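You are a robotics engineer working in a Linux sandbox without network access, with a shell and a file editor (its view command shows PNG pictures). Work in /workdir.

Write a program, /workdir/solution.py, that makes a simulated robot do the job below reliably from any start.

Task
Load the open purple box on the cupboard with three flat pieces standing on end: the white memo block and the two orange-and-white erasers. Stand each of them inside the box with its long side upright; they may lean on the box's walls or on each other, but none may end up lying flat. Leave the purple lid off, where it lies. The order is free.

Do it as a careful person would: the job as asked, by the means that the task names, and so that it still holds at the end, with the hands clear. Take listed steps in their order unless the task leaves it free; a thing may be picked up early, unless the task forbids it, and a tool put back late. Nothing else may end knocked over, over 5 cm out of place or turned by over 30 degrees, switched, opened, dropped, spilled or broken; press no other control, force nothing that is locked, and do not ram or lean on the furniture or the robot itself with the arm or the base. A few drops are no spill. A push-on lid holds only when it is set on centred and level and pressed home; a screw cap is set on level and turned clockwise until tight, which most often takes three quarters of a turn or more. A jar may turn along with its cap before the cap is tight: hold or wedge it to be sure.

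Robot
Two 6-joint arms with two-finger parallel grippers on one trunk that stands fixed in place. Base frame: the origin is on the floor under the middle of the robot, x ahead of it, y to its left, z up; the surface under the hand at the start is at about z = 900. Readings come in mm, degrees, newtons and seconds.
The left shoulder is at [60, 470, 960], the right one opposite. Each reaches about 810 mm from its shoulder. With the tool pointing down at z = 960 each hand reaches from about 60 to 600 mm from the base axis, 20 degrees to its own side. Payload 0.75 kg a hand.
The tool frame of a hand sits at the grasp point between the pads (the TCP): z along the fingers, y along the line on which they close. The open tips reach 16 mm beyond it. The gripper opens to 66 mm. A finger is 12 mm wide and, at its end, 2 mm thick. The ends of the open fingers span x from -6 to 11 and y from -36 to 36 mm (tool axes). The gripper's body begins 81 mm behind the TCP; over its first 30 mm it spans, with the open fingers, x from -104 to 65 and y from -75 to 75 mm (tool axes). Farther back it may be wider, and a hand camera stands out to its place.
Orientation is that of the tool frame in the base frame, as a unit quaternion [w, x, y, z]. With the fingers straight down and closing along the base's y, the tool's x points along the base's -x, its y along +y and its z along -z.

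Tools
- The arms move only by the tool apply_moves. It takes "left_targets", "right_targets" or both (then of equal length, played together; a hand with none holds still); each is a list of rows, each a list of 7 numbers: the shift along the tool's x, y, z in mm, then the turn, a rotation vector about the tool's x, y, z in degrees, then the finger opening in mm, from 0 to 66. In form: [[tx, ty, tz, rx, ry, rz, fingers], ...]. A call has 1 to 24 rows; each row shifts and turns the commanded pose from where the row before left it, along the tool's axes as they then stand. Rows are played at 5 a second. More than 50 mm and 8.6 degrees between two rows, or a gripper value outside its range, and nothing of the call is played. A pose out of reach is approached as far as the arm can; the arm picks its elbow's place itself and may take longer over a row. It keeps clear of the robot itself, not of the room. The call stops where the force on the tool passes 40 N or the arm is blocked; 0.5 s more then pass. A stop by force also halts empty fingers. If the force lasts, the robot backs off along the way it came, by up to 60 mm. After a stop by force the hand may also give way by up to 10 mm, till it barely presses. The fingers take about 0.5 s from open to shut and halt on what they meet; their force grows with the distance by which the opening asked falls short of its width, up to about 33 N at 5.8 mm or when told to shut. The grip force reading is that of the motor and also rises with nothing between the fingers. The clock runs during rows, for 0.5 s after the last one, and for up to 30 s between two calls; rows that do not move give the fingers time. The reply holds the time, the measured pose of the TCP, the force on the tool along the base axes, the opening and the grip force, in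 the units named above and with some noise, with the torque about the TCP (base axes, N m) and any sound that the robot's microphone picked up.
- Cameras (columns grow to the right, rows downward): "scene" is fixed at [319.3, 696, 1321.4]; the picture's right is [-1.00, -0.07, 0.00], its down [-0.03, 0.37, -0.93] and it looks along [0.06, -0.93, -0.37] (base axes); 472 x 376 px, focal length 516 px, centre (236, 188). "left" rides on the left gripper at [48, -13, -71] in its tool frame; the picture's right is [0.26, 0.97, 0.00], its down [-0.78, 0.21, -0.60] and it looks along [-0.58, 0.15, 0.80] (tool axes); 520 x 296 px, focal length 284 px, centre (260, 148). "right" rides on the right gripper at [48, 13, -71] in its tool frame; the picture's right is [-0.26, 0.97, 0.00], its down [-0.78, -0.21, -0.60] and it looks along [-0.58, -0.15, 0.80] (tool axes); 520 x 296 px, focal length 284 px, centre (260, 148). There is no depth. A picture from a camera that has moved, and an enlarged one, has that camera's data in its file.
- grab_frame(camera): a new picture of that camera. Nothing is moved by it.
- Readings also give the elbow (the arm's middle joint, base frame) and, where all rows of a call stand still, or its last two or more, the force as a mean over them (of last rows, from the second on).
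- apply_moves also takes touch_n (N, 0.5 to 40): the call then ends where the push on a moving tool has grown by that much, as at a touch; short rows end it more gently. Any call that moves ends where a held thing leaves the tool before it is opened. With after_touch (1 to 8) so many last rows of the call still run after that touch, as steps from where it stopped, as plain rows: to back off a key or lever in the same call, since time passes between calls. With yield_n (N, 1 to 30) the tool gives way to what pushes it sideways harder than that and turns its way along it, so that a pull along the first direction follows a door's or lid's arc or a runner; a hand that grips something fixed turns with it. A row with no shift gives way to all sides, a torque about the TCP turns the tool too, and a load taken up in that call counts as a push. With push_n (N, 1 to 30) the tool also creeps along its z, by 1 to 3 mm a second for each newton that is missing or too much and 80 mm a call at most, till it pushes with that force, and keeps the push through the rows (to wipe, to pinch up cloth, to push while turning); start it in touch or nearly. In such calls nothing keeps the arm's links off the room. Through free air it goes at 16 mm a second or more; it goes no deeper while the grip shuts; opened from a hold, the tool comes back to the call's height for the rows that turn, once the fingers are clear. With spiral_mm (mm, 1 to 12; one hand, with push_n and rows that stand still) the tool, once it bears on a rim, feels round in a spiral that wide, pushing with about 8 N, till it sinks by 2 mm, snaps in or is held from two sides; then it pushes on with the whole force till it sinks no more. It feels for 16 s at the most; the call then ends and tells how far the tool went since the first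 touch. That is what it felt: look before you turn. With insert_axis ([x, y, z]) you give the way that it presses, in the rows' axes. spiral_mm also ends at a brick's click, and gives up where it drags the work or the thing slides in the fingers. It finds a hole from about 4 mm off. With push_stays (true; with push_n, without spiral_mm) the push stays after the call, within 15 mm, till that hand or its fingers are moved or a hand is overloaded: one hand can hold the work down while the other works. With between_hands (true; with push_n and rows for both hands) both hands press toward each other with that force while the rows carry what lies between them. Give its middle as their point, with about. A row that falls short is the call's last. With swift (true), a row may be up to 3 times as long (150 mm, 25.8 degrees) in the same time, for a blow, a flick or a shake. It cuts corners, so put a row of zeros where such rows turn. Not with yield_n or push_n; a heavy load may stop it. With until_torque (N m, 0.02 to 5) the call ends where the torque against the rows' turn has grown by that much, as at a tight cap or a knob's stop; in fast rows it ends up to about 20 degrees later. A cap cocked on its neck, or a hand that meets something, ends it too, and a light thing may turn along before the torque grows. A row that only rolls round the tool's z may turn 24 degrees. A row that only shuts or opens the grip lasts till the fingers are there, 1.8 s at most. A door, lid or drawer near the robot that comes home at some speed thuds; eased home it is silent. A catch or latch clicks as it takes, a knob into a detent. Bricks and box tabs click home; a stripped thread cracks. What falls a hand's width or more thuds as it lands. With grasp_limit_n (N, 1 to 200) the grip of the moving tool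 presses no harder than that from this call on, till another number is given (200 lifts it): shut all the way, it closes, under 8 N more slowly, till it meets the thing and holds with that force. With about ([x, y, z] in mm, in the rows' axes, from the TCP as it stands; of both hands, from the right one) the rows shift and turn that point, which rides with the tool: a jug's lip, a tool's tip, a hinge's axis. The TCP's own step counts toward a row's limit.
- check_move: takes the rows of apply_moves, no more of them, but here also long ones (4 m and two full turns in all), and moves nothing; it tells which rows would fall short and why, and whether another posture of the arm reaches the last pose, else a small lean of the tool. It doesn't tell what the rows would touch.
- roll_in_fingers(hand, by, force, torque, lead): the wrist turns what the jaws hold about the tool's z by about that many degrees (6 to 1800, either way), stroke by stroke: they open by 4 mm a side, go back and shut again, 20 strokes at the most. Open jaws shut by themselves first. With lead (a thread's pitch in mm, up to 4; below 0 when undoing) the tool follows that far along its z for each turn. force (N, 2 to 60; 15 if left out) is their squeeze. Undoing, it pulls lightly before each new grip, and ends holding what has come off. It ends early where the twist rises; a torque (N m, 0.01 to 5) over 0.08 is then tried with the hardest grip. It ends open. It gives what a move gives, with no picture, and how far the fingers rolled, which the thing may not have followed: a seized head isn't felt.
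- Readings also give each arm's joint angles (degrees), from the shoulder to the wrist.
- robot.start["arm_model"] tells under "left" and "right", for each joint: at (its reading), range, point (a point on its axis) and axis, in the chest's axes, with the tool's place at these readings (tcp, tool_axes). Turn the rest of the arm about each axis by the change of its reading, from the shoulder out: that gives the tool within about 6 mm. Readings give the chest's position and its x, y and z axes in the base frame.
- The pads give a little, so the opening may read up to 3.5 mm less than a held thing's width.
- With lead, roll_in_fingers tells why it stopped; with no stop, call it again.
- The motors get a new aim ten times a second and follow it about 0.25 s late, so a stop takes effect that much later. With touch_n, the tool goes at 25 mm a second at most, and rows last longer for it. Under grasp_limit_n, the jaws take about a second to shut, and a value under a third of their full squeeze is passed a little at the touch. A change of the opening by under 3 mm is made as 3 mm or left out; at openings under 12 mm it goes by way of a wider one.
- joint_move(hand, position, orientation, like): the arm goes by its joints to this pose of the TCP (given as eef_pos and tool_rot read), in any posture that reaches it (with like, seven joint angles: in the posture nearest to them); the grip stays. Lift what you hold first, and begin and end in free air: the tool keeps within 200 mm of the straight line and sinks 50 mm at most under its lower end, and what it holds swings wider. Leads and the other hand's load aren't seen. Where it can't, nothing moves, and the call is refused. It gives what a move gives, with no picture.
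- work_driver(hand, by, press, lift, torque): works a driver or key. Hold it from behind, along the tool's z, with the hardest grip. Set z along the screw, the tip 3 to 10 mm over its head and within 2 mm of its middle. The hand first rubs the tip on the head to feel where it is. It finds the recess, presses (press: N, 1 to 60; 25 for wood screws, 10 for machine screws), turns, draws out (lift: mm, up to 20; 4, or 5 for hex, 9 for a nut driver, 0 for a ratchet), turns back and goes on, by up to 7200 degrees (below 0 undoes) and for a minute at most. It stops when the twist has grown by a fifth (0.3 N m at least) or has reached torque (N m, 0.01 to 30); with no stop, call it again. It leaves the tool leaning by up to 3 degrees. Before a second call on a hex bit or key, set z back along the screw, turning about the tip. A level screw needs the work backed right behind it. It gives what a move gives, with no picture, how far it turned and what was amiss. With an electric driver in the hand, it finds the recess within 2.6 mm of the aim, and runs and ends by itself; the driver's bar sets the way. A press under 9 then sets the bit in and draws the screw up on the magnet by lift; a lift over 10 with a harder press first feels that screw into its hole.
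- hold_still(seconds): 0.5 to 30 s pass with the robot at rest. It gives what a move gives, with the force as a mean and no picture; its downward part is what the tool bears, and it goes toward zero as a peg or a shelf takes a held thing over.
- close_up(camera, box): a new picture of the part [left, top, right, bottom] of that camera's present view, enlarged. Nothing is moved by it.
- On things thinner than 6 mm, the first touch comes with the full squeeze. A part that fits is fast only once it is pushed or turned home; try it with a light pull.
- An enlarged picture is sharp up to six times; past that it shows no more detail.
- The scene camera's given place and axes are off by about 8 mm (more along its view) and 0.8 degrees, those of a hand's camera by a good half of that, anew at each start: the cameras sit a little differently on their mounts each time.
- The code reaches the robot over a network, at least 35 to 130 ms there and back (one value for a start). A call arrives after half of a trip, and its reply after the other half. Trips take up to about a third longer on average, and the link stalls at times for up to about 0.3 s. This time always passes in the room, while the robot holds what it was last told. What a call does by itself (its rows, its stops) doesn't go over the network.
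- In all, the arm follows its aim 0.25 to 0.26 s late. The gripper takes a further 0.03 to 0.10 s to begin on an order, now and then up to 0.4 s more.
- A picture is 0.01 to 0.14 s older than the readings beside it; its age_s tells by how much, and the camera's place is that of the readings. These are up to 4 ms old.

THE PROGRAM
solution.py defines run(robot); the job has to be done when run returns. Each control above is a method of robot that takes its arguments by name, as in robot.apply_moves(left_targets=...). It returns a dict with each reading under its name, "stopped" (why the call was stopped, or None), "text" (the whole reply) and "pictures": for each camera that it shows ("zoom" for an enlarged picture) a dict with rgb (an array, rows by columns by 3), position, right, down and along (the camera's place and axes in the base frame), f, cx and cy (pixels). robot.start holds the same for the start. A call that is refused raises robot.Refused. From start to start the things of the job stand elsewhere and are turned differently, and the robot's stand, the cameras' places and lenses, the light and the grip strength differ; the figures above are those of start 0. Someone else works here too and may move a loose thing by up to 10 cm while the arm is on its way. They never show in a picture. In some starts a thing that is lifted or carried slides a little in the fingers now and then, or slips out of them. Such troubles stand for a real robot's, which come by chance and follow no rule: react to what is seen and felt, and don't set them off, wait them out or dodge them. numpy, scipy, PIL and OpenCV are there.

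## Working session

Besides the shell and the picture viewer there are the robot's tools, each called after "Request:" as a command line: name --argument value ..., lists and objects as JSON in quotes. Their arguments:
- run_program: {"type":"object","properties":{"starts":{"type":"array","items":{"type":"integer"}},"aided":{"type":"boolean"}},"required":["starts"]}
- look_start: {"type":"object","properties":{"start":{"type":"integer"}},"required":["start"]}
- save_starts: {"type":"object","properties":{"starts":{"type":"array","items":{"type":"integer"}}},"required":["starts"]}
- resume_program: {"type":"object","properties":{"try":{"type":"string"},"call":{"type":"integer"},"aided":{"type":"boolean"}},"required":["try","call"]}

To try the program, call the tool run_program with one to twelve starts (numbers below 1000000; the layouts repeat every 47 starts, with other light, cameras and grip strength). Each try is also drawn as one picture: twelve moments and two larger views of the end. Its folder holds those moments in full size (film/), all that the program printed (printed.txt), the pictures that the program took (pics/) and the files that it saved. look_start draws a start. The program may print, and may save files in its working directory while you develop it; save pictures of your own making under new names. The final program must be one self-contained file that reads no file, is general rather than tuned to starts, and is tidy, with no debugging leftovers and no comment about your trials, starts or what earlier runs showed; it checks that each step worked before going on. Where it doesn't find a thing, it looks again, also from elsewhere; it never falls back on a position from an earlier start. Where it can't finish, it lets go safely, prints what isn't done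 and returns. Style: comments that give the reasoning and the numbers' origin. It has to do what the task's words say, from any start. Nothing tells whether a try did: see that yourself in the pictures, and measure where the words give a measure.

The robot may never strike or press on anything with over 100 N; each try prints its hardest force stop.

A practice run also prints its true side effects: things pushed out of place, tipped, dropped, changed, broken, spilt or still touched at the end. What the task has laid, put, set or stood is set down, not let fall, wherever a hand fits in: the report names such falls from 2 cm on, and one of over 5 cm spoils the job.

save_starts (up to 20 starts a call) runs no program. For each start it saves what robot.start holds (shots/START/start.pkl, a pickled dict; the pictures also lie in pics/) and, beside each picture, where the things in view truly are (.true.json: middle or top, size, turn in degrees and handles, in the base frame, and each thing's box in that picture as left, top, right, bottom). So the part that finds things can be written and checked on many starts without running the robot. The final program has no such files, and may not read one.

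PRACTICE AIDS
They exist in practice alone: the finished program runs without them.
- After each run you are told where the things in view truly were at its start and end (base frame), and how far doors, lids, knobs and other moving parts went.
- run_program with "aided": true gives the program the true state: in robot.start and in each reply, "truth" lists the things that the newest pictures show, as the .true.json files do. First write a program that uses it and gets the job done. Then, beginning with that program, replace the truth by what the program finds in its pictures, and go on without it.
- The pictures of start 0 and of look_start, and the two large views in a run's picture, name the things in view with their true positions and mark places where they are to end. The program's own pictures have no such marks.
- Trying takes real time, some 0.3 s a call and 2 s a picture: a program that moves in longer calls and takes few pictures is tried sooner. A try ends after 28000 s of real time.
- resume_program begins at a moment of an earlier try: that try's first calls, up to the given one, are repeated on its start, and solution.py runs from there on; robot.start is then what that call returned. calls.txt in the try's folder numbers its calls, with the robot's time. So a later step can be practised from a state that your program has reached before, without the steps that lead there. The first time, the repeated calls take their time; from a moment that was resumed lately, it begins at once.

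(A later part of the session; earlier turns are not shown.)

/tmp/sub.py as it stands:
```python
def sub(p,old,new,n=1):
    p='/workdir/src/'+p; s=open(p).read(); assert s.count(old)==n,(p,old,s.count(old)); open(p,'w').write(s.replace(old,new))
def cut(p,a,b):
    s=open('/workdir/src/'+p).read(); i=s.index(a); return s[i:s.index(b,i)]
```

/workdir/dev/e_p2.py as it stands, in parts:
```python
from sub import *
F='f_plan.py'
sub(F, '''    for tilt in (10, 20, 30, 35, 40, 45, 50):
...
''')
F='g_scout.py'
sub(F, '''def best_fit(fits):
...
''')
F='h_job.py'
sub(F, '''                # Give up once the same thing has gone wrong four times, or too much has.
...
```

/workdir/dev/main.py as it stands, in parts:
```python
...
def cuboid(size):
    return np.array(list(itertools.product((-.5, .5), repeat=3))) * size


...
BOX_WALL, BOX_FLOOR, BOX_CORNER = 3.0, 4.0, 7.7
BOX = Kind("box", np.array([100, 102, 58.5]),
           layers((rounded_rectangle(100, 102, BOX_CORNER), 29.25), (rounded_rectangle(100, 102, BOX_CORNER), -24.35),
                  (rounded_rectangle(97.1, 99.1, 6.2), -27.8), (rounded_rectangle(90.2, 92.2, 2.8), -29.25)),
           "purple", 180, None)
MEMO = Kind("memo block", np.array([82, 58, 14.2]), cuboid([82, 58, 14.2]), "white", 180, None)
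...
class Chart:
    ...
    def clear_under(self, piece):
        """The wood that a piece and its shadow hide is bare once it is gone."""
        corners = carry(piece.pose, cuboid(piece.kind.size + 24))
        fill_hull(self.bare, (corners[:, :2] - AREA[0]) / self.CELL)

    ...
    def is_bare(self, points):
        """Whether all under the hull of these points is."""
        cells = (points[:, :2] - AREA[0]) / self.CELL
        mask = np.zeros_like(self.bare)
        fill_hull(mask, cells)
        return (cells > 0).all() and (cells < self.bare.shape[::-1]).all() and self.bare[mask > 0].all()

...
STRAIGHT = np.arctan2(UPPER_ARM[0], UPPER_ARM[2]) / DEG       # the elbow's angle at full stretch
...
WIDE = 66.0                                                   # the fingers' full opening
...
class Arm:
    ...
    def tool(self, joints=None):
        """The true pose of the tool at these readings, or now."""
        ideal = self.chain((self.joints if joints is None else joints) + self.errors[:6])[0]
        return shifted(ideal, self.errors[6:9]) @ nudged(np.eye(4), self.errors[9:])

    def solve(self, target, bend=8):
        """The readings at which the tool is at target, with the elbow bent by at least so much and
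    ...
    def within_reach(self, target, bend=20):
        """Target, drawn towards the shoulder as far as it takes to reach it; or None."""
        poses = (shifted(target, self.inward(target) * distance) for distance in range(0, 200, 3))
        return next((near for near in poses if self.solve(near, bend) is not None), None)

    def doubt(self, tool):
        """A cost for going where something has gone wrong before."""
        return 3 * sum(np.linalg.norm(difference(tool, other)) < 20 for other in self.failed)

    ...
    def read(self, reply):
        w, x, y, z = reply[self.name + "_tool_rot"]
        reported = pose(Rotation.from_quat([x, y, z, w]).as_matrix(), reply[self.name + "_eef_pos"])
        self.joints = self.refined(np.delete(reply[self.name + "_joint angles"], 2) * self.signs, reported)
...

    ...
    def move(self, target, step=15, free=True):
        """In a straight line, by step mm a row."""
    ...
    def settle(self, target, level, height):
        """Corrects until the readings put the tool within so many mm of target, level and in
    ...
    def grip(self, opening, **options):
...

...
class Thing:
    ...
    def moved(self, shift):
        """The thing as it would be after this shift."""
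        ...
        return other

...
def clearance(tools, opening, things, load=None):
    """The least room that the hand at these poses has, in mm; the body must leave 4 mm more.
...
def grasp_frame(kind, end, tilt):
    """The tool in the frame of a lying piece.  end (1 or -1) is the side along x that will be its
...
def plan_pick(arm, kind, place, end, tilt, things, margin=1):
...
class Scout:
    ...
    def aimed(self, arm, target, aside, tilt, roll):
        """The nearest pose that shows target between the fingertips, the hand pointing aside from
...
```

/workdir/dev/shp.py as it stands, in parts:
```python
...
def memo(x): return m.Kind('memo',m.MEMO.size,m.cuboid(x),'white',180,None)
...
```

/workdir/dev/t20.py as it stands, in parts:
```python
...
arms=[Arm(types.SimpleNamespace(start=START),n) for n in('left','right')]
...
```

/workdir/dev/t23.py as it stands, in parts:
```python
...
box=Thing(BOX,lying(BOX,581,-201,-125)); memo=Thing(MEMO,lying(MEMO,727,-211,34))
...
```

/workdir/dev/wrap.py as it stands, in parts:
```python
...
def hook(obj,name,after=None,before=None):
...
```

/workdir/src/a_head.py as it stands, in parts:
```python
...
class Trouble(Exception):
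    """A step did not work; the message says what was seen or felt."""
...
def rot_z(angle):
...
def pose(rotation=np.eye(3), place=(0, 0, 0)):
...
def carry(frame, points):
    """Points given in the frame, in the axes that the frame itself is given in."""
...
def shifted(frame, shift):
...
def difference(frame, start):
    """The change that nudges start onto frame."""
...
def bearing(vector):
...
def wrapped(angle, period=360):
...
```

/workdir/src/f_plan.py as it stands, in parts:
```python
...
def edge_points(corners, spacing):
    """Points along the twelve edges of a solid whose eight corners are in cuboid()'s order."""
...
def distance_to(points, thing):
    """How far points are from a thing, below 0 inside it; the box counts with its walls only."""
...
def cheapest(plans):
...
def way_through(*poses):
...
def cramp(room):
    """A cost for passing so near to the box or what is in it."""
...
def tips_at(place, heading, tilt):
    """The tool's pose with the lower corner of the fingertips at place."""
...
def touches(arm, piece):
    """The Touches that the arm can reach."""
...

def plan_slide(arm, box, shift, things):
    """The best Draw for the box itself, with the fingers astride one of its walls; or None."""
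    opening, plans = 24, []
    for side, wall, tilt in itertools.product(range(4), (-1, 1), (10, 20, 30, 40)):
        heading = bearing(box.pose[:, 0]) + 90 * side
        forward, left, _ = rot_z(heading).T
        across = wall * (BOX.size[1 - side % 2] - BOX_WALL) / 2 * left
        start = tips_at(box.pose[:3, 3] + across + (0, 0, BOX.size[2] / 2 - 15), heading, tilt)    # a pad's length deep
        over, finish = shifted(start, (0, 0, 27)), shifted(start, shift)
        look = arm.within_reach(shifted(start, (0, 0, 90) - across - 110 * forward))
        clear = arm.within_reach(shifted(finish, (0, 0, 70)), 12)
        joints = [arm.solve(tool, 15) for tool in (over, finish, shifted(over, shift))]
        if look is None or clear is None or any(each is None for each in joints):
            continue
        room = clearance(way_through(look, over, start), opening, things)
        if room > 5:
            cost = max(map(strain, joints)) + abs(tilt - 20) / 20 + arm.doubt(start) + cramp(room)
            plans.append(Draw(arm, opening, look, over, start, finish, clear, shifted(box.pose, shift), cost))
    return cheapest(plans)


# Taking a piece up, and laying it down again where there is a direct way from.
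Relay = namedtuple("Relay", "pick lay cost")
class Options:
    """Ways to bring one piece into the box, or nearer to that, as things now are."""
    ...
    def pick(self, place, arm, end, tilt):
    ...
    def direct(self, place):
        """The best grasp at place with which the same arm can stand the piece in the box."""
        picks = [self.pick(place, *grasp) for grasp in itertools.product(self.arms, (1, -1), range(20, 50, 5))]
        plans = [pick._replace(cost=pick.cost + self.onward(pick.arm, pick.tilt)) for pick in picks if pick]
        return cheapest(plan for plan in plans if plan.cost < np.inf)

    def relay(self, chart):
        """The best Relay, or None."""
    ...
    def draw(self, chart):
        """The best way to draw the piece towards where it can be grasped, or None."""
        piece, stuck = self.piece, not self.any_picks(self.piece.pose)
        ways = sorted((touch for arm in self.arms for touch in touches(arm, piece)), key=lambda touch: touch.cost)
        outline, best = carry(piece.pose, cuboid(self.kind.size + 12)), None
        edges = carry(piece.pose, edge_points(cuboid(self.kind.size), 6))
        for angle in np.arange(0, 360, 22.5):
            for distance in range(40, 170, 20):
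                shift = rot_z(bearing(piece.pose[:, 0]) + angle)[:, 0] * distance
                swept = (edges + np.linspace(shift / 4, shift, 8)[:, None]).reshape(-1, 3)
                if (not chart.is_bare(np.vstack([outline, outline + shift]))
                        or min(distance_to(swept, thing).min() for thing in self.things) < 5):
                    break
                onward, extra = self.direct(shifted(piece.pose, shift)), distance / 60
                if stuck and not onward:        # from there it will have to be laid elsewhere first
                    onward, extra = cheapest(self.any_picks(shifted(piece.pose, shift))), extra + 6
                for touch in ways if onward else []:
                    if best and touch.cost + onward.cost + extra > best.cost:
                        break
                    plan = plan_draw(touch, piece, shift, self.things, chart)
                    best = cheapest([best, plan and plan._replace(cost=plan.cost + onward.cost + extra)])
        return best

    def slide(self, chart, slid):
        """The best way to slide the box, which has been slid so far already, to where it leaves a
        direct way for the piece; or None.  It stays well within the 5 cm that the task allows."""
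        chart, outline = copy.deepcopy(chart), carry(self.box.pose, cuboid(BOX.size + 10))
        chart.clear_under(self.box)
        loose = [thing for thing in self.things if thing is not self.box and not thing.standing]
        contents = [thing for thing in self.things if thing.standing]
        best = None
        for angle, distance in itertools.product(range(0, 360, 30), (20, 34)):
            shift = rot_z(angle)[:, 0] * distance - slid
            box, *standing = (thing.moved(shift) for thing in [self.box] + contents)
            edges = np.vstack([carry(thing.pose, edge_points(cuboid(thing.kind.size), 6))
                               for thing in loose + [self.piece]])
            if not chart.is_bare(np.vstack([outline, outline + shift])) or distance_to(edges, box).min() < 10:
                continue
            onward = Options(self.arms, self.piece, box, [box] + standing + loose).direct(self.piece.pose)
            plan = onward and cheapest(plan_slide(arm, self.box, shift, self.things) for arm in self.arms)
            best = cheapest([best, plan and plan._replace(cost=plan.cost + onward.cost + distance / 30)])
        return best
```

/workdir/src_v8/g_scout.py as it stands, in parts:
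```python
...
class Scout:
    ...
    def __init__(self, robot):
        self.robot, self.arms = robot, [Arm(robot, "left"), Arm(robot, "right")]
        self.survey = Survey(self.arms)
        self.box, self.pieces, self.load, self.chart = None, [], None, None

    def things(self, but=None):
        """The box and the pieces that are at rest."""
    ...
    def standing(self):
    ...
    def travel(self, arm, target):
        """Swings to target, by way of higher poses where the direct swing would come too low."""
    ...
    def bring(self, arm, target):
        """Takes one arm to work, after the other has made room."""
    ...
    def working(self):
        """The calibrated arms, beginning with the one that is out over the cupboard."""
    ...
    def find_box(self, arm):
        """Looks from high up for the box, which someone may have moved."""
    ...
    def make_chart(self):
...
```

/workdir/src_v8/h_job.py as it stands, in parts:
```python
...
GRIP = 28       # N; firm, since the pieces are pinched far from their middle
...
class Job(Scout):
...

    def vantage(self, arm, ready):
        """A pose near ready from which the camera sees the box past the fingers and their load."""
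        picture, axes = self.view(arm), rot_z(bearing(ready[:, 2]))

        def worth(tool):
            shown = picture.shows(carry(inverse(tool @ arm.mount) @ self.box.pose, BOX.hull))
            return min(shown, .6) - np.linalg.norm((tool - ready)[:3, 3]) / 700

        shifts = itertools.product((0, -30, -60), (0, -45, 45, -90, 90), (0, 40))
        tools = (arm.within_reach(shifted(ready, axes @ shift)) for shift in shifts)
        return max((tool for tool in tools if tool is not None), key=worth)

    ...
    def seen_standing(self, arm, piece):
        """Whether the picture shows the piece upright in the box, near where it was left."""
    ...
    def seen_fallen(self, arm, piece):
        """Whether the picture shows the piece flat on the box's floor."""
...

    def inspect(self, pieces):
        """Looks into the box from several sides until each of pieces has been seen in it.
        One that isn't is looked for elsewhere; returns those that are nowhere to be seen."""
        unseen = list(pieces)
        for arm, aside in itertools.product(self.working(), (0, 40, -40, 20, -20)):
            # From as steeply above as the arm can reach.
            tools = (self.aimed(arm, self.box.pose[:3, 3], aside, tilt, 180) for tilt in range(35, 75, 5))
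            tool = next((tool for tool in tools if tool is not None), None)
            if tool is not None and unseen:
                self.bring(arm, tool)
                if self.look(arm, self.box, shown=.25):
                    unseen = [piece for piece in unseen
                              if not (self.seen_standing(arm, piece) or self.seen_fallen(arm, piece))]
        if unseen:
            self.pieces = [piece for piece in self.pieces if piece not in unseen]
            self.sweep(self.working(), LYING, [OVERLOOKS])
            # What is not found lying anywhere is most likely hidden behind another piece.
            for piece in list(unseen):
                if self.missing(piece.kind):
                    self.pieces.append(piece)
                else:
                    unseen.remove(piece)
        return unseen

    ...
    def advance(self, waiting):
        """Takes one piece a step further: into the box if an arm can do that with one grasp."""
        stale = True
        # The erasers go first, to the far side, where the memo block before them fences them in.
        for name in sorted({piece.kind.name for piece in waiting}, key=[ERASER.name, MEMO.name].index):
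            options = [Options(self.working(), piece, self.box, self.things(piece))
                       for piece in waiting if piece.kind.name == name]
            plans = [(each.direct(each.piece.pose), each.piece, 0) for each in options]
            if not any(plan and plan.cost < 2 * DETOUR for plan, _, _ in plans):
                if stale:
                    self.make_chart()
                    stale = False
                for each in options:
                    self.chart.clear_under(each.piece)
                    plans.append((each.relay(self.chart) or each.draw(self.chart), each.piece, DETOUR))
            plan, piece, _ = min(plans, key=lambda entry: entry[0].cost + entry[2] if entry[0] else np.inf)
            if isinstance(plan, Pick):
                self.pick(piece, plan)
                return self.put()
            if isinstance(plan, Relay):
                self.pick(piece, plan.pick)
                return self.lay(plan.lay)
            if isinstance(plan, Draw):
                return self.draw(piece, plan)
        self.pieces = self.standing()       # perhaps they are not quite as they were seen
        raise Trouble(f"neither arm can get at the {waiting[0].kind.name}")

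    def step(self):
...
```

View /workdir/pics/m1.png

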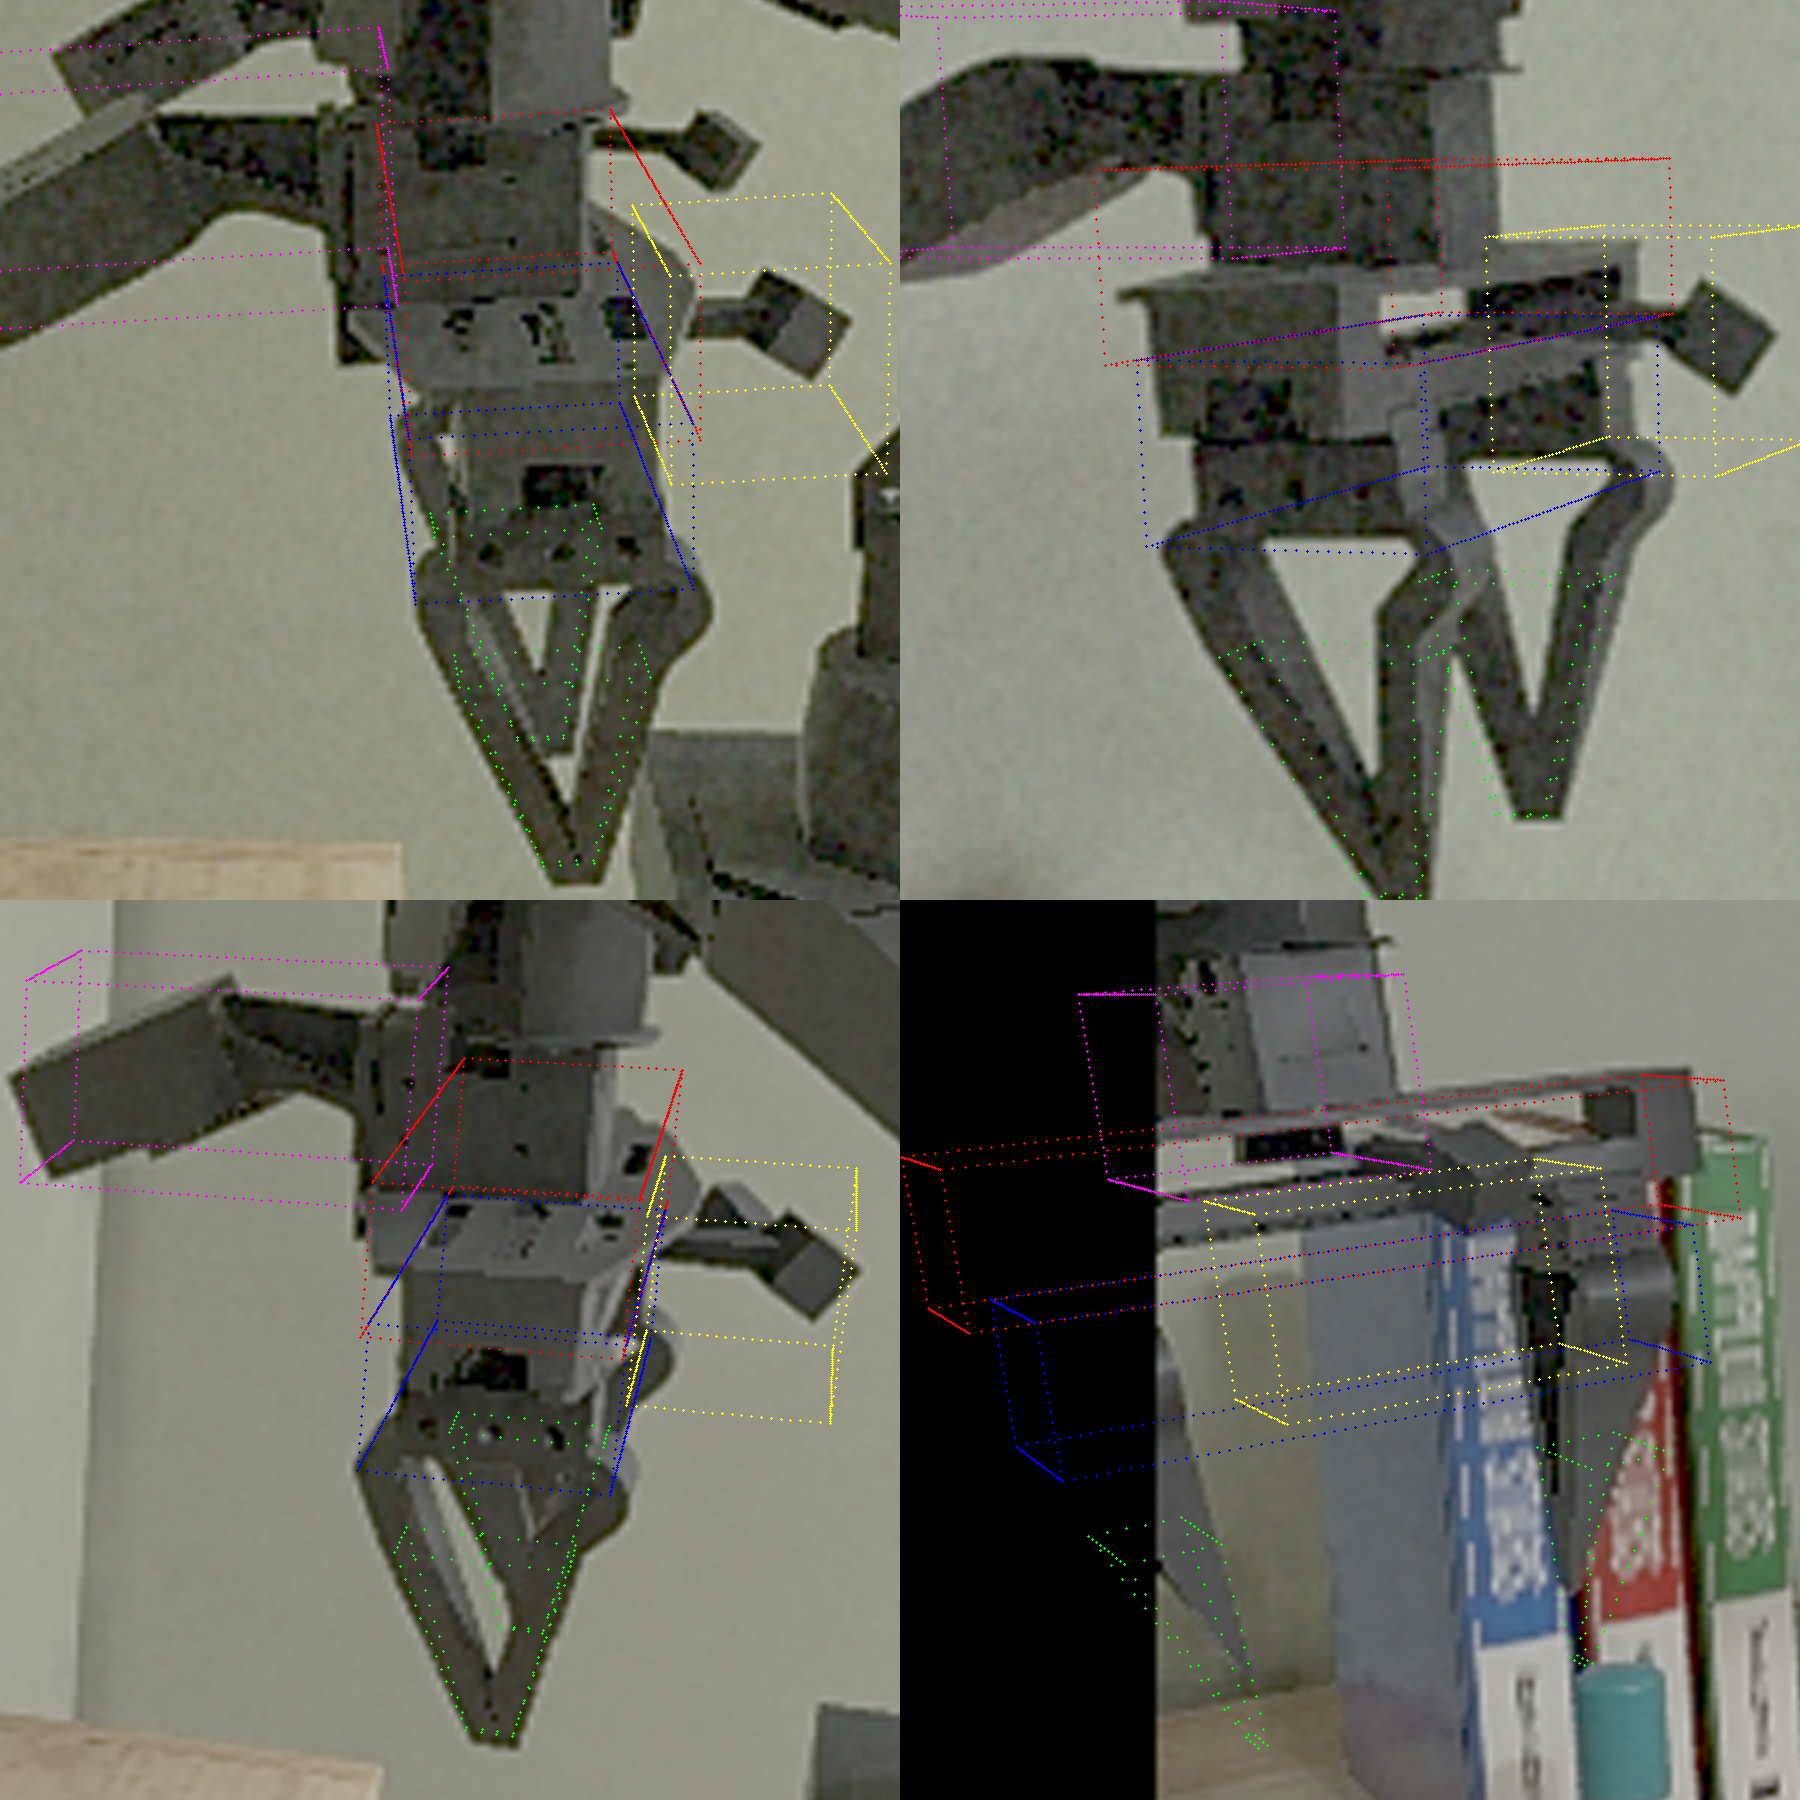

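```bash
cd /workdir/dev; cat > t26.py <<'EOF'
from t23 import *
arm=arms[1]
for d in(28,34,40):
  for a in range(90,211,15):
    sh=rot_z(a)[:,0]*d; b=box.moved(sh)
    out=[]
    for tilt in(29,30,31,32,33,34,35):
        g=memo.pose@grasp_frame(MEMO,1,tilt); pk=plan_pick(arm,MEMO,memo.pose,1,tilt,[b]); p0=plan_pick(arm,MEMO,memo.pose,1,tilt,[b],0)
        out.append('%d: %4.1f %4s %d'%(tilt,clearance([g],66,[b]),pk and round(pk.cost,1),bool(p0)))
    print(d,a,' | '.join(out))
for tilt in(29,30,31,32,33,34,35):
    g=memo.pose@grasp_frame(MEMO,1,tilt); over=shifted(g,(0,0,20.2)-8*g[:3,2]*(1,1,0))
    print(tilt,[(q is not None and round(q[2]-STRAIGHT,1)) for q in (arm.solve(g,1),arm.solve(over,1))])
EOF
python3 t26.py
```

```text
28 90 29: -1.9 None 0 | 30: -2.9 None 0 | 31: -3.9 None 0 | 32: -4.4 None 0 | 33: -4.7 None 0 | 34: -5.0 None 0 | 35: -5.3 None 0
28 105 29:  2.3 None 0 | 30:  1.8 None 1 | 31:  1.4 None 0 | 32:  1.0 None 0 | 33:  0.7 None 0 | 34:  0.4 None 0 | 35:  0.1 None 0
28 120 29:  6.1 None 0 | 30:  5.7 None 1 | 31:  5.3  3.3 1 | 32:  5.0  2.8 1 | 33:  3.8  2.7 1 | 34:  2.4 None 1 | 35:  1.0 None 0
28 135 29:  8.3 None 0 | 30:  7.9 None 1 | 31:  7.0  2.9 1 | 32:  5.9  2.6 1 | 33:  4.8  2.5 1 | 34:  3.5 None 1 | 35:  2.1 None 1
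28 150 29:  8.6 None 0 | 30:  8.0 None 1 | 31:  6.8  2.9 1 | 32:  5.8  2.6 1 | 33:  4.8  2.5 1 | 34:  3.7  2.4 1 | 35:  2.4 None 1
28 165 29:  7.1 None 0 | 30:  6.6 None 1 | 31:  6.2  3.0 1 | 32:  5.6  2.7 1 | 33:  4.2  2.6 1 | 34:  2.8 None 1 | 35:  1.4 None 0
28 180 29:  3.8 None 0 | 30:  3.2 None 1 | 31:  2.8 None 1 | 32:  2.5 None 1 | 33:  2.2 None 1 | 34:  1.9 None 1 | 35:  0.6 None 0
28 195 29: -0.8 None 0 | 30: -1.5 None 0 | 31: -2.1 None 0 | 32: -2.4 None 0 | 33: -2.7 None 0 | 34: -3.0 None 0 | 35: -3.3 None 0
28 210 29: -2.0 None 0 | 30: -2.9 None 0 | 31: -3.2 None 0 | 32: -3.9 None 0 | 33: -4.6 None 0 | 34: -5.2 None 0 | 35: -5.1 None 0
34 90 29:  0.5 None 0 | 30: -0.1 None 0 | 31: -0.6 None 0 | 32: -0.9 None 0 | 33: -1.2 None 0 | 34: -1.5 None 0 | 35: -1.8 None 0
34 105 29:  6.8 None 0 | 30:  6.3 None 1 | 31:  6.0  3.1 1 | 32:  5.5  2.7 1 | 33:  4.1  2.6 1 | 34:  2.7 None 1 | 35:  1.3 None 0
34 120 29:  8.8 None 0 | 30:  7.5 None 1 | 31:  6.2  3.1 1 | 32:  4.9  2.9 1 | 33:  3.6  2.8 1 | 34:  2.4 None 1 | 35:  1.2 None 0
34 135 29:  8.8 None 0 | 30:  7.5 None 1 | 31:  6.1  3.1 1 | 32:  4.8  2.9 1 | 33:  3.4 None 1 | 34:  2.0 None 1 | 35:  0.6 None 0
34 150 29:  8.8 None 0 | 30:  7.5 None 1 | 31:  6.1  3.1 1 | 32:  4.8  2.9 1 | 33:  3.4 None 1 | 34:  2.0 None 1 | 35:  0.6 None 0
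34 165 29:  8.8 None 0 | 30:  7.5 None 1 | 31:  6.1  3.1 1 | 32:  4.8  2.9 1 | 33:  3.4 None 1 | 34:  2.1 None 1 | 35:  0.8 None 0
34 180 29:  8.6 None 0 | 30:  8.0 None 1 | 31:  6.9  2.9 1 | 32:  5.8  2.6 1 | 33:  4.8  2.5 1 | 34:  3.6  2.4 1 | 35:  2.3 None 1
34 195 29:  3.3 None 0 | 30:  2.5 None 1 | 31:  2.0 None 1 | 32:  1.5 None 1 | 33:  1.1 None 0 | 34:  0.8 None 0 | 35:  0.5 None 0
34 210 29: -0.1 None 0 | 30: -1.3 None 0 | 31: -2.4 None 0 | 32: -3.3 None 0 | 33: -4.1 None 0 | 34: -4.9 None 0 | 35: -5.4 None 0
40 90 29:  3.8 None 0 | 30:  3.3 None 1 | 31:  2.9 None 1 | 32:  2.5 None 1 | 33:  2.2 None 1 | 34:  1.9 None 1 | 35:  0.6 None 0
40 105 29:  8.8 None 0 | 30:  7.5 None 1 | 31:  6.2  3.0 1 | 32:  4.9  2.9 1 | 33:  3.7  2.8 1 | 34:  2.4 None 1 | 35:  1.3 None 0
40 120 29:  9.0 None 0 | 30:  7.6 None 1 | 31:  6.2  3.0 1 | 32:  4.8  2.9 1 | 33:  3.4 None 1 | 34:  2.0 None 1 | 35:  0.6 None 0
40 135 29:  9.9 None 0 | 30:  8.5 None 1 | 31:  7.1  2.8 1 | 32:  5.7  2.7 1 | 33:  4.4  2.6 1 | 34:  3.0 None 1 | 35:  1.6 None 1
40 150 29: 10.0 None 0 | 30:  8.7 None 1 | 31:  7.3  2.8 1 | 32:  5.9  2.6 1 | 33:  4.6  2.5 1 | 34:  3.2 None 1 | 35:  1.8 None 1
40 165 29:  9.3 None 0 | 30:  7.9 None 1 | 31:  6.5  3.0 1 | 32:  5.1  2.8 1 | 33:  3.7  2.7 1 | 34:  2.3 None 1 | 35:  0.8 None 0
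40 180 29:  8.8 None 0 | 30:  7.5 None 1 | 31:  6.1  3.1 1 | 32:  4.8  2.9 1 | 33:  3.4 None 1 | 34:  2.0 None 1 | 35:  0.6 None 0
40 195 29:  8.4 None 0 | 30:  7.6 None 1 | 31:  6.8  2.9 1 | 32:  5.4  2.7 1 | 33:  4.0  2.7 1 | 34:  2.5 None 1 | 35:  1.1 None 0
40 210 29:  5.5 None 0 | 30:  4.4 None 1 | 31:  3.4 None 1 | 32:  2.6 None 1 | 33:  1.7 None 1 | 34:  0.9 None 0 | 35:  0.1 None 0
29 [np.float64(5.4), False]
30 [np.float64(13.4), np.float64(11.5)]
31 [np.float64(18.1), np.float64(17.0)]
32 [np.float64(21.9), np.float64(21.1)]
33 [np.float64(25.0), np.float64(24.5)]
34 [np.float64(27.8), np.float64(27.4)]
35 [np.float64(30.3), np.float64(30.1)]
```

```bash
cd /workdir/dev; python3 - <<'EOF'
from sub import *
sub('f_plan.py','''        picks = [self.pick(place, *grasp) for grasp in itertools.product(self.arms, (1, -1), range(20, 50, 5))]
''','''        picks = [self.pick(place, *grasp) for grasp in itertools.product(self.arms, (1, -1), np.arange(20, 46, 2.5))]
''')
sub('f_plan.py','''        ways = sorted((touch for arm in self.arms for touch in touches(arm, piece)), key=lambda touch: touch.cost)
''','''        ways = sorted((touch for arm in self.arms for touch in touches(arm, piece)
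                       if clearance([touch.tool], touch.opening, self.things) > 3), key=lambda touch: touch.cost)
''')
sub('f_plan.py','''        for angle in np.arange(0, 360, 22.5):
''','''        for angle in np.arange(0, 360, 22.5) if ways else []:
''')
s=open('/workdir/src/f_plan.py').read(); s=s[:s.index('    def slide(self')]+'''    def slide(self, chart, slid):
        """The best way to slide the box, which has been slid so far already, to where the hand can
        get at the piece; or None.  It ends 32 mm from its place, well within the 50 that are allowed."""
        chart, outline = copy.deepcopy(chart), carry(self.box.pose, cuboid(BOX.size + 10))
        chart.clear_under(self.box)
        inside = [thing for thing in self.things if thing.standing]
        loose = [thing for thing in self.things if thing not in [self.box] + inside]
        edges = np.vstack([carry(each.pose, edge_points(cuboid(each.kind.size), 6)) for each in loose + [self.piece]])
        best = None
        for angle in range(0, 360, 20):
            shift = 32 * rot_z(angle)[:, 0] - slid
            box, *standing = (thing.moved(shift) for thing in [self.box] + inside)
            if chart.is_bare(np.vstack([outline, outline + shift])) and distance_to(edges, box).min() > 10:
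                then = Options(self.arms, self.piece, box, [box] + standing + loose)
                onward = then.direct(self.piece.pose) or (None if best else then.draw(chart))
                plan = onward and cheapest(plan_slide(arm, self.box, shift, self.things) for arm in self.arms)
                best = cheapest([best, plan and plan._replace(cost=plan.cost + onward.cost)])
        return best


'''
open('/workdir/src/f_plan.py','w').write(s)

sub('g_scout.py','''        self.box, self.pieces, self.load, self.chart = None, [], None, None
''','''        self.box, self.pieces, self.load, self.chart = None, [], None, None
        self.slid = np.zeros(3)       # how far the robot itself has moved the box
''')
sub('h_job.py','''    def vantage(self, arm, ready):
''','''    def slide_box(self, plan):
        """Slides the box along the cupboard, pinched by one wall so that it neither tips nor turns."""
        arm, planned = plan.arm, self.box.pose
        arm.failed.append(plan.start)
        self.bring(arm, plan.look)
        if not self.look(arm, self.box, shown=.3):
            self.find_box(arm)
            raise Trouble("the box is not seen from where it is to be slid")
        before = self.box.pose
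        if np.linalg.norm((before - planned)[:2, 3]) > 10:
            raise Trouble("the box is not quite where it was")
        look, over, start, finish, clear, place = (shifted(each, (before - planned)[:3, 3]) for each in plan[2:8])
        arm.grip(plan.opening)
        arm.move(over, 8)
        arm.settle(over, 2, 4)
        arm.move(start, 4, free=False)
        if not arm.settle(start, 2, 2):
            raise Trouble("the fingers do not get astride the box's wall")
        arm.grip(0, grasp_limit_n=GRIP / 2)
        pinched = arm.tool()
        try:
            arm.move(shifted(pinched, (finish - start)[:3, 3]), 2, free=False)
        finally:
            shift, self.box.spot = (arm.tool() - pinched)[:3, 3] * (1, 1, 0), None
            self.slid = self.slid + shift
            for thing in [self.box] + self.standing():
                thing.pose = shifted(thing.pose, shift)
            arm.grip(plan.opening)
        arm.move(arm.within_reach(clear, 8), 8)
        arm.grip(WIDE)
        self.travel(arm, arm.within_reach(shifted(look, shift)))
        if not self.look(arm, self.box, shown=.3):
            self.find_box(arm)
        self.make_chart()

    def make_way(self, waiting):
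        """Slides the box a little if it bars every way to a piece; returns whether it did."""
        for piece in waiting:
            self.chart.clear_under(piece)
            alone = Options(self.working(), piece, self.box, [self.box] + self.standing())
            if not (alone.direct(piece.pose) or alone.relay(self.chart) or alone.draw(self.chart)):
                plan = Options(self.working(), piece, self.box, self.things(piece)).slide(self.chart, self.slid)
                if plan:
                    self.slide_box(plan)
                    return True
        return False

    def vantage(self, arm, ready):
''')
sub('h_job.py','''        stale = True
        # The erasers go first''','''        if not self.standing() and self.make_way(waiting):       # best while nothing in it can topple
            return
        stale = True
        # The erasers go first''')
sub('h_job.py','''        self.pieces = self.standing()       # perhaps they are not quite as they were seen
        raise Trouble(f"neither arm can get at the {waiting[0].kind.name}")
''','''        if not (self.standing() and self.make_way(waiting)):
            self.pieces = self.standing()       # perhaps they are not quite as they were seen
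            raise Trouble(f"neither arm can get at the {waiting[0].kind.name}")
''')
EOF
cd ..; ./build.sh; awk 'length>120' src/*.py; cd dev; python3 t25.py
cat >> extra.py <<'EOF'
    hook(m.Job,'slide_box',lambda r,j,p: log('slid',P(j.box.pose),r1(j.slid)),lambda j,p: log('SLIDE',P(j.box.pose),'->',r1(p.place[:2,3]),'head %.0f tilt %.0f cost %.1f'%(m.bearing(p.start[:,2]),np.degrees(np.arccos(-p.start[2,2])),p.cost)))
    hook(m.Job,'make_way',lambda r,j,w: log(' make_way',r,'%.0fs'%state['dt']))
EOF
```

```text
(array([-32.,   0.]), array([ 556., -242.,  962.]), np.float64(-35.000000000000014), np.float64(20.00000000000001), np.float64(0.30392764021362595), array([ 31.,  34.,  62., -19.,  77.,  69.])) 23.80172610282898
32.5 0.30392764021362595 4.85759722890659
[[330.0, -0.0], [351.0, 50.0], [334.0, 94.0], [349.0, 140.0], [202.0, 36.0], [200.0, 88.0], [241.0, 116.0], [244.0, 162.0]] [208. 176. 292. 259. 224. 191. 307. 274.]
(array([-32.,   0.]), array([ 556., -242.,  962.]), np.float64(-35.000000000000014), np.float64(20.00000000000001), np.float64(1.3705943068802926), array([ 31.,  34.,  62., -19.,  77.,  69.])) 36.62234544754028
32.5 1.3705943068802926 4.85759722890659
[[330.0, -0.0], [351.0, 50.0], [334.0, 94.0], [349.0, 140.0], [202.0, 36.0], [200.0, 88.0], [241.0, 116.0], [244.0, 162.0]] [208. 176. 292. 259. 224. 191. 307. 274.]
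```

```bash
cd /workdir/dev; python3 - <<'EOF'
from sub import *
old=cut('f_plan.py','def plan_slide(','# Taking a piece up, and laying')
sub('f_plan.py',old,'''# Sliding the box itself: the tool's pose with the fingers astride a wall, and the shift.
Slide = namedtuple("Slide", "arm start shift cost")
ASTRIDE = 24        # the opening for that, which leaves 10 mm on either side


def plan_slide(arm, box, shift, things):
    plans = []
    for side, wall, tilt in itertools.product(range(4), (-1, 1), (10, 20, 30, 40)):
        heading = bearing(box.pose[:, 0]) + 90 * side
        rim = box.pose[:3, 3] + rot_z(heading) @ (0, wall * (BOX.size[1 - side % 2] - BOX_WALL) / 2, BOX.size[2] / 2)
        start = tips_at(rim - (0, 0, 15), heading, tilt)
        way = [shifted(start, (0, 0, 50)), start]
        joints = [arm.solve(shifted(tool, share * shift), 15) for tool in way for share in (0, 1)]
        room = clearance(way_through(*way), ASTRIDE, things) if all(each is not None for each in joints) else 0
        if room > 5:
            cost = max(map(strain, joints)) + abs(tilt - 20) / 20 + arm.doubt(start) + cramp(room)
            plans.append(Slide(arm, start, shift, cost))
    return cheapest(plans)


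''')
s=open('/workdir/src/f_plan.py').read(); s=s[:s.index('    def slide(self')]+'''    def slide(self, chart, slid):
        """The best Slide after which the hand can get at the piece, or None.  With what it has been
        slid already, the box ends 32 mm from its place, well within the 50 that the task allows."""
        chart, outline = copy.deepcopy(chart), carry(self.box.pose, cuboid(BOX.size + 10))
        chart.clear_under(self.box)
        inside = [thing for thing in self.things if thing.standing]
        loose = [thing for thing in self.things if thing not in [self.box] + inside]
        edges = np.vstack([carry(each.pose, edge_points(cuboid(each.kind.size), 6)) for each in loose + [self.piece]])

        def planned(shift):
            box, *standing = (thing.moved(shift) for thing in [self.box] + inside)
            if not chart.is_bare(np.vstack([outline, outline + shift])) or distance_to(edges, box).min() < 10:
                return None
            then = Options(self.arms, self.piece, box, [box] + standing + loose)
            plan = cheapest(plan_slide(arm, self.box, shift, self.things) for arm in self.arms)
            onward = plan and (then.direct(self.piece.pose) or then.draw(chart))
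            return onward and plan._replace(cost=plan.cost + onward.cost)

        plans = [planned(32 * rot_z(angle)[:, 0] - slid) for angle in range(0, 360, 20)]
        # The box stops a few mm off its aim, so the directions to either side count too.
        costs = np.array([plan.cost if plan else 25 for plan in plans])
        asides = (np.roll(costs, 1) + np.roll(costs, -1)) / 2
        return cheapest(plan._replace(cost=plan.cost + aside) for plan, aside in zip(plans, asides) if plan)


'''
open('/workdir/src/f_plan.py','w').write(s)

old=cut('h_job.py','    def slide_box(','    def make_way(')
sub('h_job.py',old,'''    def slide_box(self, plan):
        """Slides the box along the cupboard, pinched by one wall so that it neither tips nor turns."""
        arm, before = plan.arm, self.box.pose
        arm.failed.append(plan.start)
        if not self.peer(arm, 0):
            self.find_box(arm)
        off = difference(self.box.pose, before)
        if np.linalg.norm(off[:2]) > 10 or abs(wrapped(off[5], 90)) > 5:
            raise Trouble("the box is not quite where it was")
        start = shifted(plan.start, off[:3])
        self.travel(arm, shifted(start, (0, 0, 50)))
        arm.grip(ASTRIDE)
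        arm.settle(shifted(start, (0, 0, 27)), 2, 4)
        arm.move(start, 4, free=False)
        if not arm.settle(start, 2, 2):
            raise Trouble("the fingers do not get astride the box's wall")
        pinched = arm.tool()
        try:
            arm.grip(0, grasp_limit_n=GRIP / 2)
            arm.move(shifted(pinched, plan.shift), 2, free=False)
        finally:
            shift = (arm.tool() - pinched)[:3, 3] * (1, 1, 0)
            for thing in [self.box] + self.standing():
                thing.pose, thing.spot = shifted(thing.pose, shift), None
            self.slid = self.slid + shift
            arm.grip(ASTRIDE)
        arm.move(arm.within_reach(shifted(arm.tool(), (0, 0, 50)), 8), 8)
        arm.grip(WIDE)
        if not self.peer(arm, 0):
            self.find_box(arm)
        self.make_chart()

''')
old=cut('h_job.py','    def inspect(','        if unseen:\n            self.pieces = [piece')
sub('h_job.py',old,'''    def peer(self, arm, aside):
        """Looks into the box from as steeply above as the arm can reach; returns whether it is seen."""
        tools = (self.aimed(arm, self.box.pose[:3, 3], aside, tilt, 180) for tilt in range(35, 75, 5))
        tool = next((tool for tool in tools if tool is not None), None)
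        if tool is not None:
            self.bring(arm, tool)
        return tool is not None and self.look(arm, self.box, shown=.25)

    def inspect(self, pieces):
        """Looks into the box from several sides until each of pieces has been seen in it.
        One that isn't is looked for elsewhere; returns those that are nowhere to be seen."""
        unseen = list(pieces)
        for arm, aside in itertools.product(self.working(), (0, 40, -40, 20, -20)):
            if unseen and self.peer(arm, aside):
                unseen = [piece for piece in unseen
                          if not (self.seen_standing(arm, piece) or self.seen_fallen(arm, piece))]
''')
EOF
cd ..; ./build.sh; awk 'length>120' src/*.py; cd dev; sed -i '$d' extra.py; sed -i '$d' extra.py
cat >> extra.py <<'EOF'
    hook(m.Job,'slide_box',lambda r,j,p: log('slid',P(j.box.pose),r1(j.slid)),lambda j,p: log('SLIDE',P(j.box.pose),'->',r1(p.shift[:2]),'head %.0f tilt %.0f cost %.1f'%(m.bearing(p.start[:,2]),np.degrees(np.arccos(-p.start[2,2])),p.cost)))
    hook(m.Job,'make_way',lambda r,j,w: log(' make_way',r,'%.0fs'%state['dt']))
EOF
cat > t25.py <<'EOF'
from t23 import *
import time
for things in([box],[box]+er):
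    t0=time.time(); o=Options(arms,memo,box,things); chart.clear_under(memo); p=o.slide(chart,np.zeros(3))
    print(p and (p.shift.round(),p.start[:3,3].round(),bearing(p.start[:,2]),np.degrees(np.arccos(-p.start[2,2])),p.cost,p.arm.solve(p.start).round()),time.time()-t0)
    if p:
        b=box.moved(p.shift); o=Options(arms,memo,b,[b]+[t.moved(p.shift) for t in things[1:]]); d=o.direct(memo.pose); print(d.tilt,d.cost,clearance([d.grasp],66,[b])); d=o.draw(chart); print(d and (d.cost,(d.finish-d.start)[:3,3]))
EOF
python3 t25.py
```

```text
(array([-30.,  11.,   0.]), array([ 556., -242.,  962.]), np.float64(-35.000000000000014), np.float64(20.00000000000001), np.float64(0.8585079862065452), array([ 31.,  34.,  62., -19.,  77.,  69.])) 29.873576641082764
32.5 0.46151611864094333 4.22724331519732
(np.float64(5.884058367779539), array([ -7.63235982, -39.26508734,   0.        ]))
(array([-30.,  11.,   0.]), array([ 556., -242.,  962.]), np.float64(-35.000000000000014), np.float64(20.00000000000001), np.float64(5.685108866215605), array([ 31.,  34.,  62., -19.,  77.,  69.])) 46.494163036346436
32.5 1.52818278530761 4.22724331519732
(np.float64(6.950725034446205), array([ -7.63235982, -39.26508734,   0.        ]))
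```

```bash
cd /workdir; ls; md5sum solution.py final_045.py dev/main.py; wc -l src/*.py; cat build.sh; cat dev/wrapper.py; ls runs | tail -8
```

```text
build.sh
chk.py
dev
fallback_024.py
final_045.py
lg.sh
mont.py
pics
runs
shots
solution.py
src
src_v1
src_v2
src_v3
src_v4
src_v5
src_v6
src_v7
src_v8
start0
summ.py
tile.py
0539fa8ed768ca4aea3c07029abdc84b  solution.py
0539fa8ed768ca4aea3c07029abdc84b  final_045.py
b70ea8ac1f55a0bf20bd5a034cbf321c  dev/main.py
   106 src/a_head.py
    76 src/b_shapes.py
   351 src/c_vision.py
   270 src/d_arm.py
    89 src/e_world.py
   384 src/f_plan.py
   290 src/g_scout.py
   508 src/h_job.py
  2074 total
#!/bin/sh
cd /workdir && cat src/[a-z]_*.py > dev/main.py
import sys; sys.path.insert(0,'/workdir/dev')
from wrap import run
045_start39
046_start40
046_start41
046_start42
046_start43
046_start44
046_start45
046_start46
```

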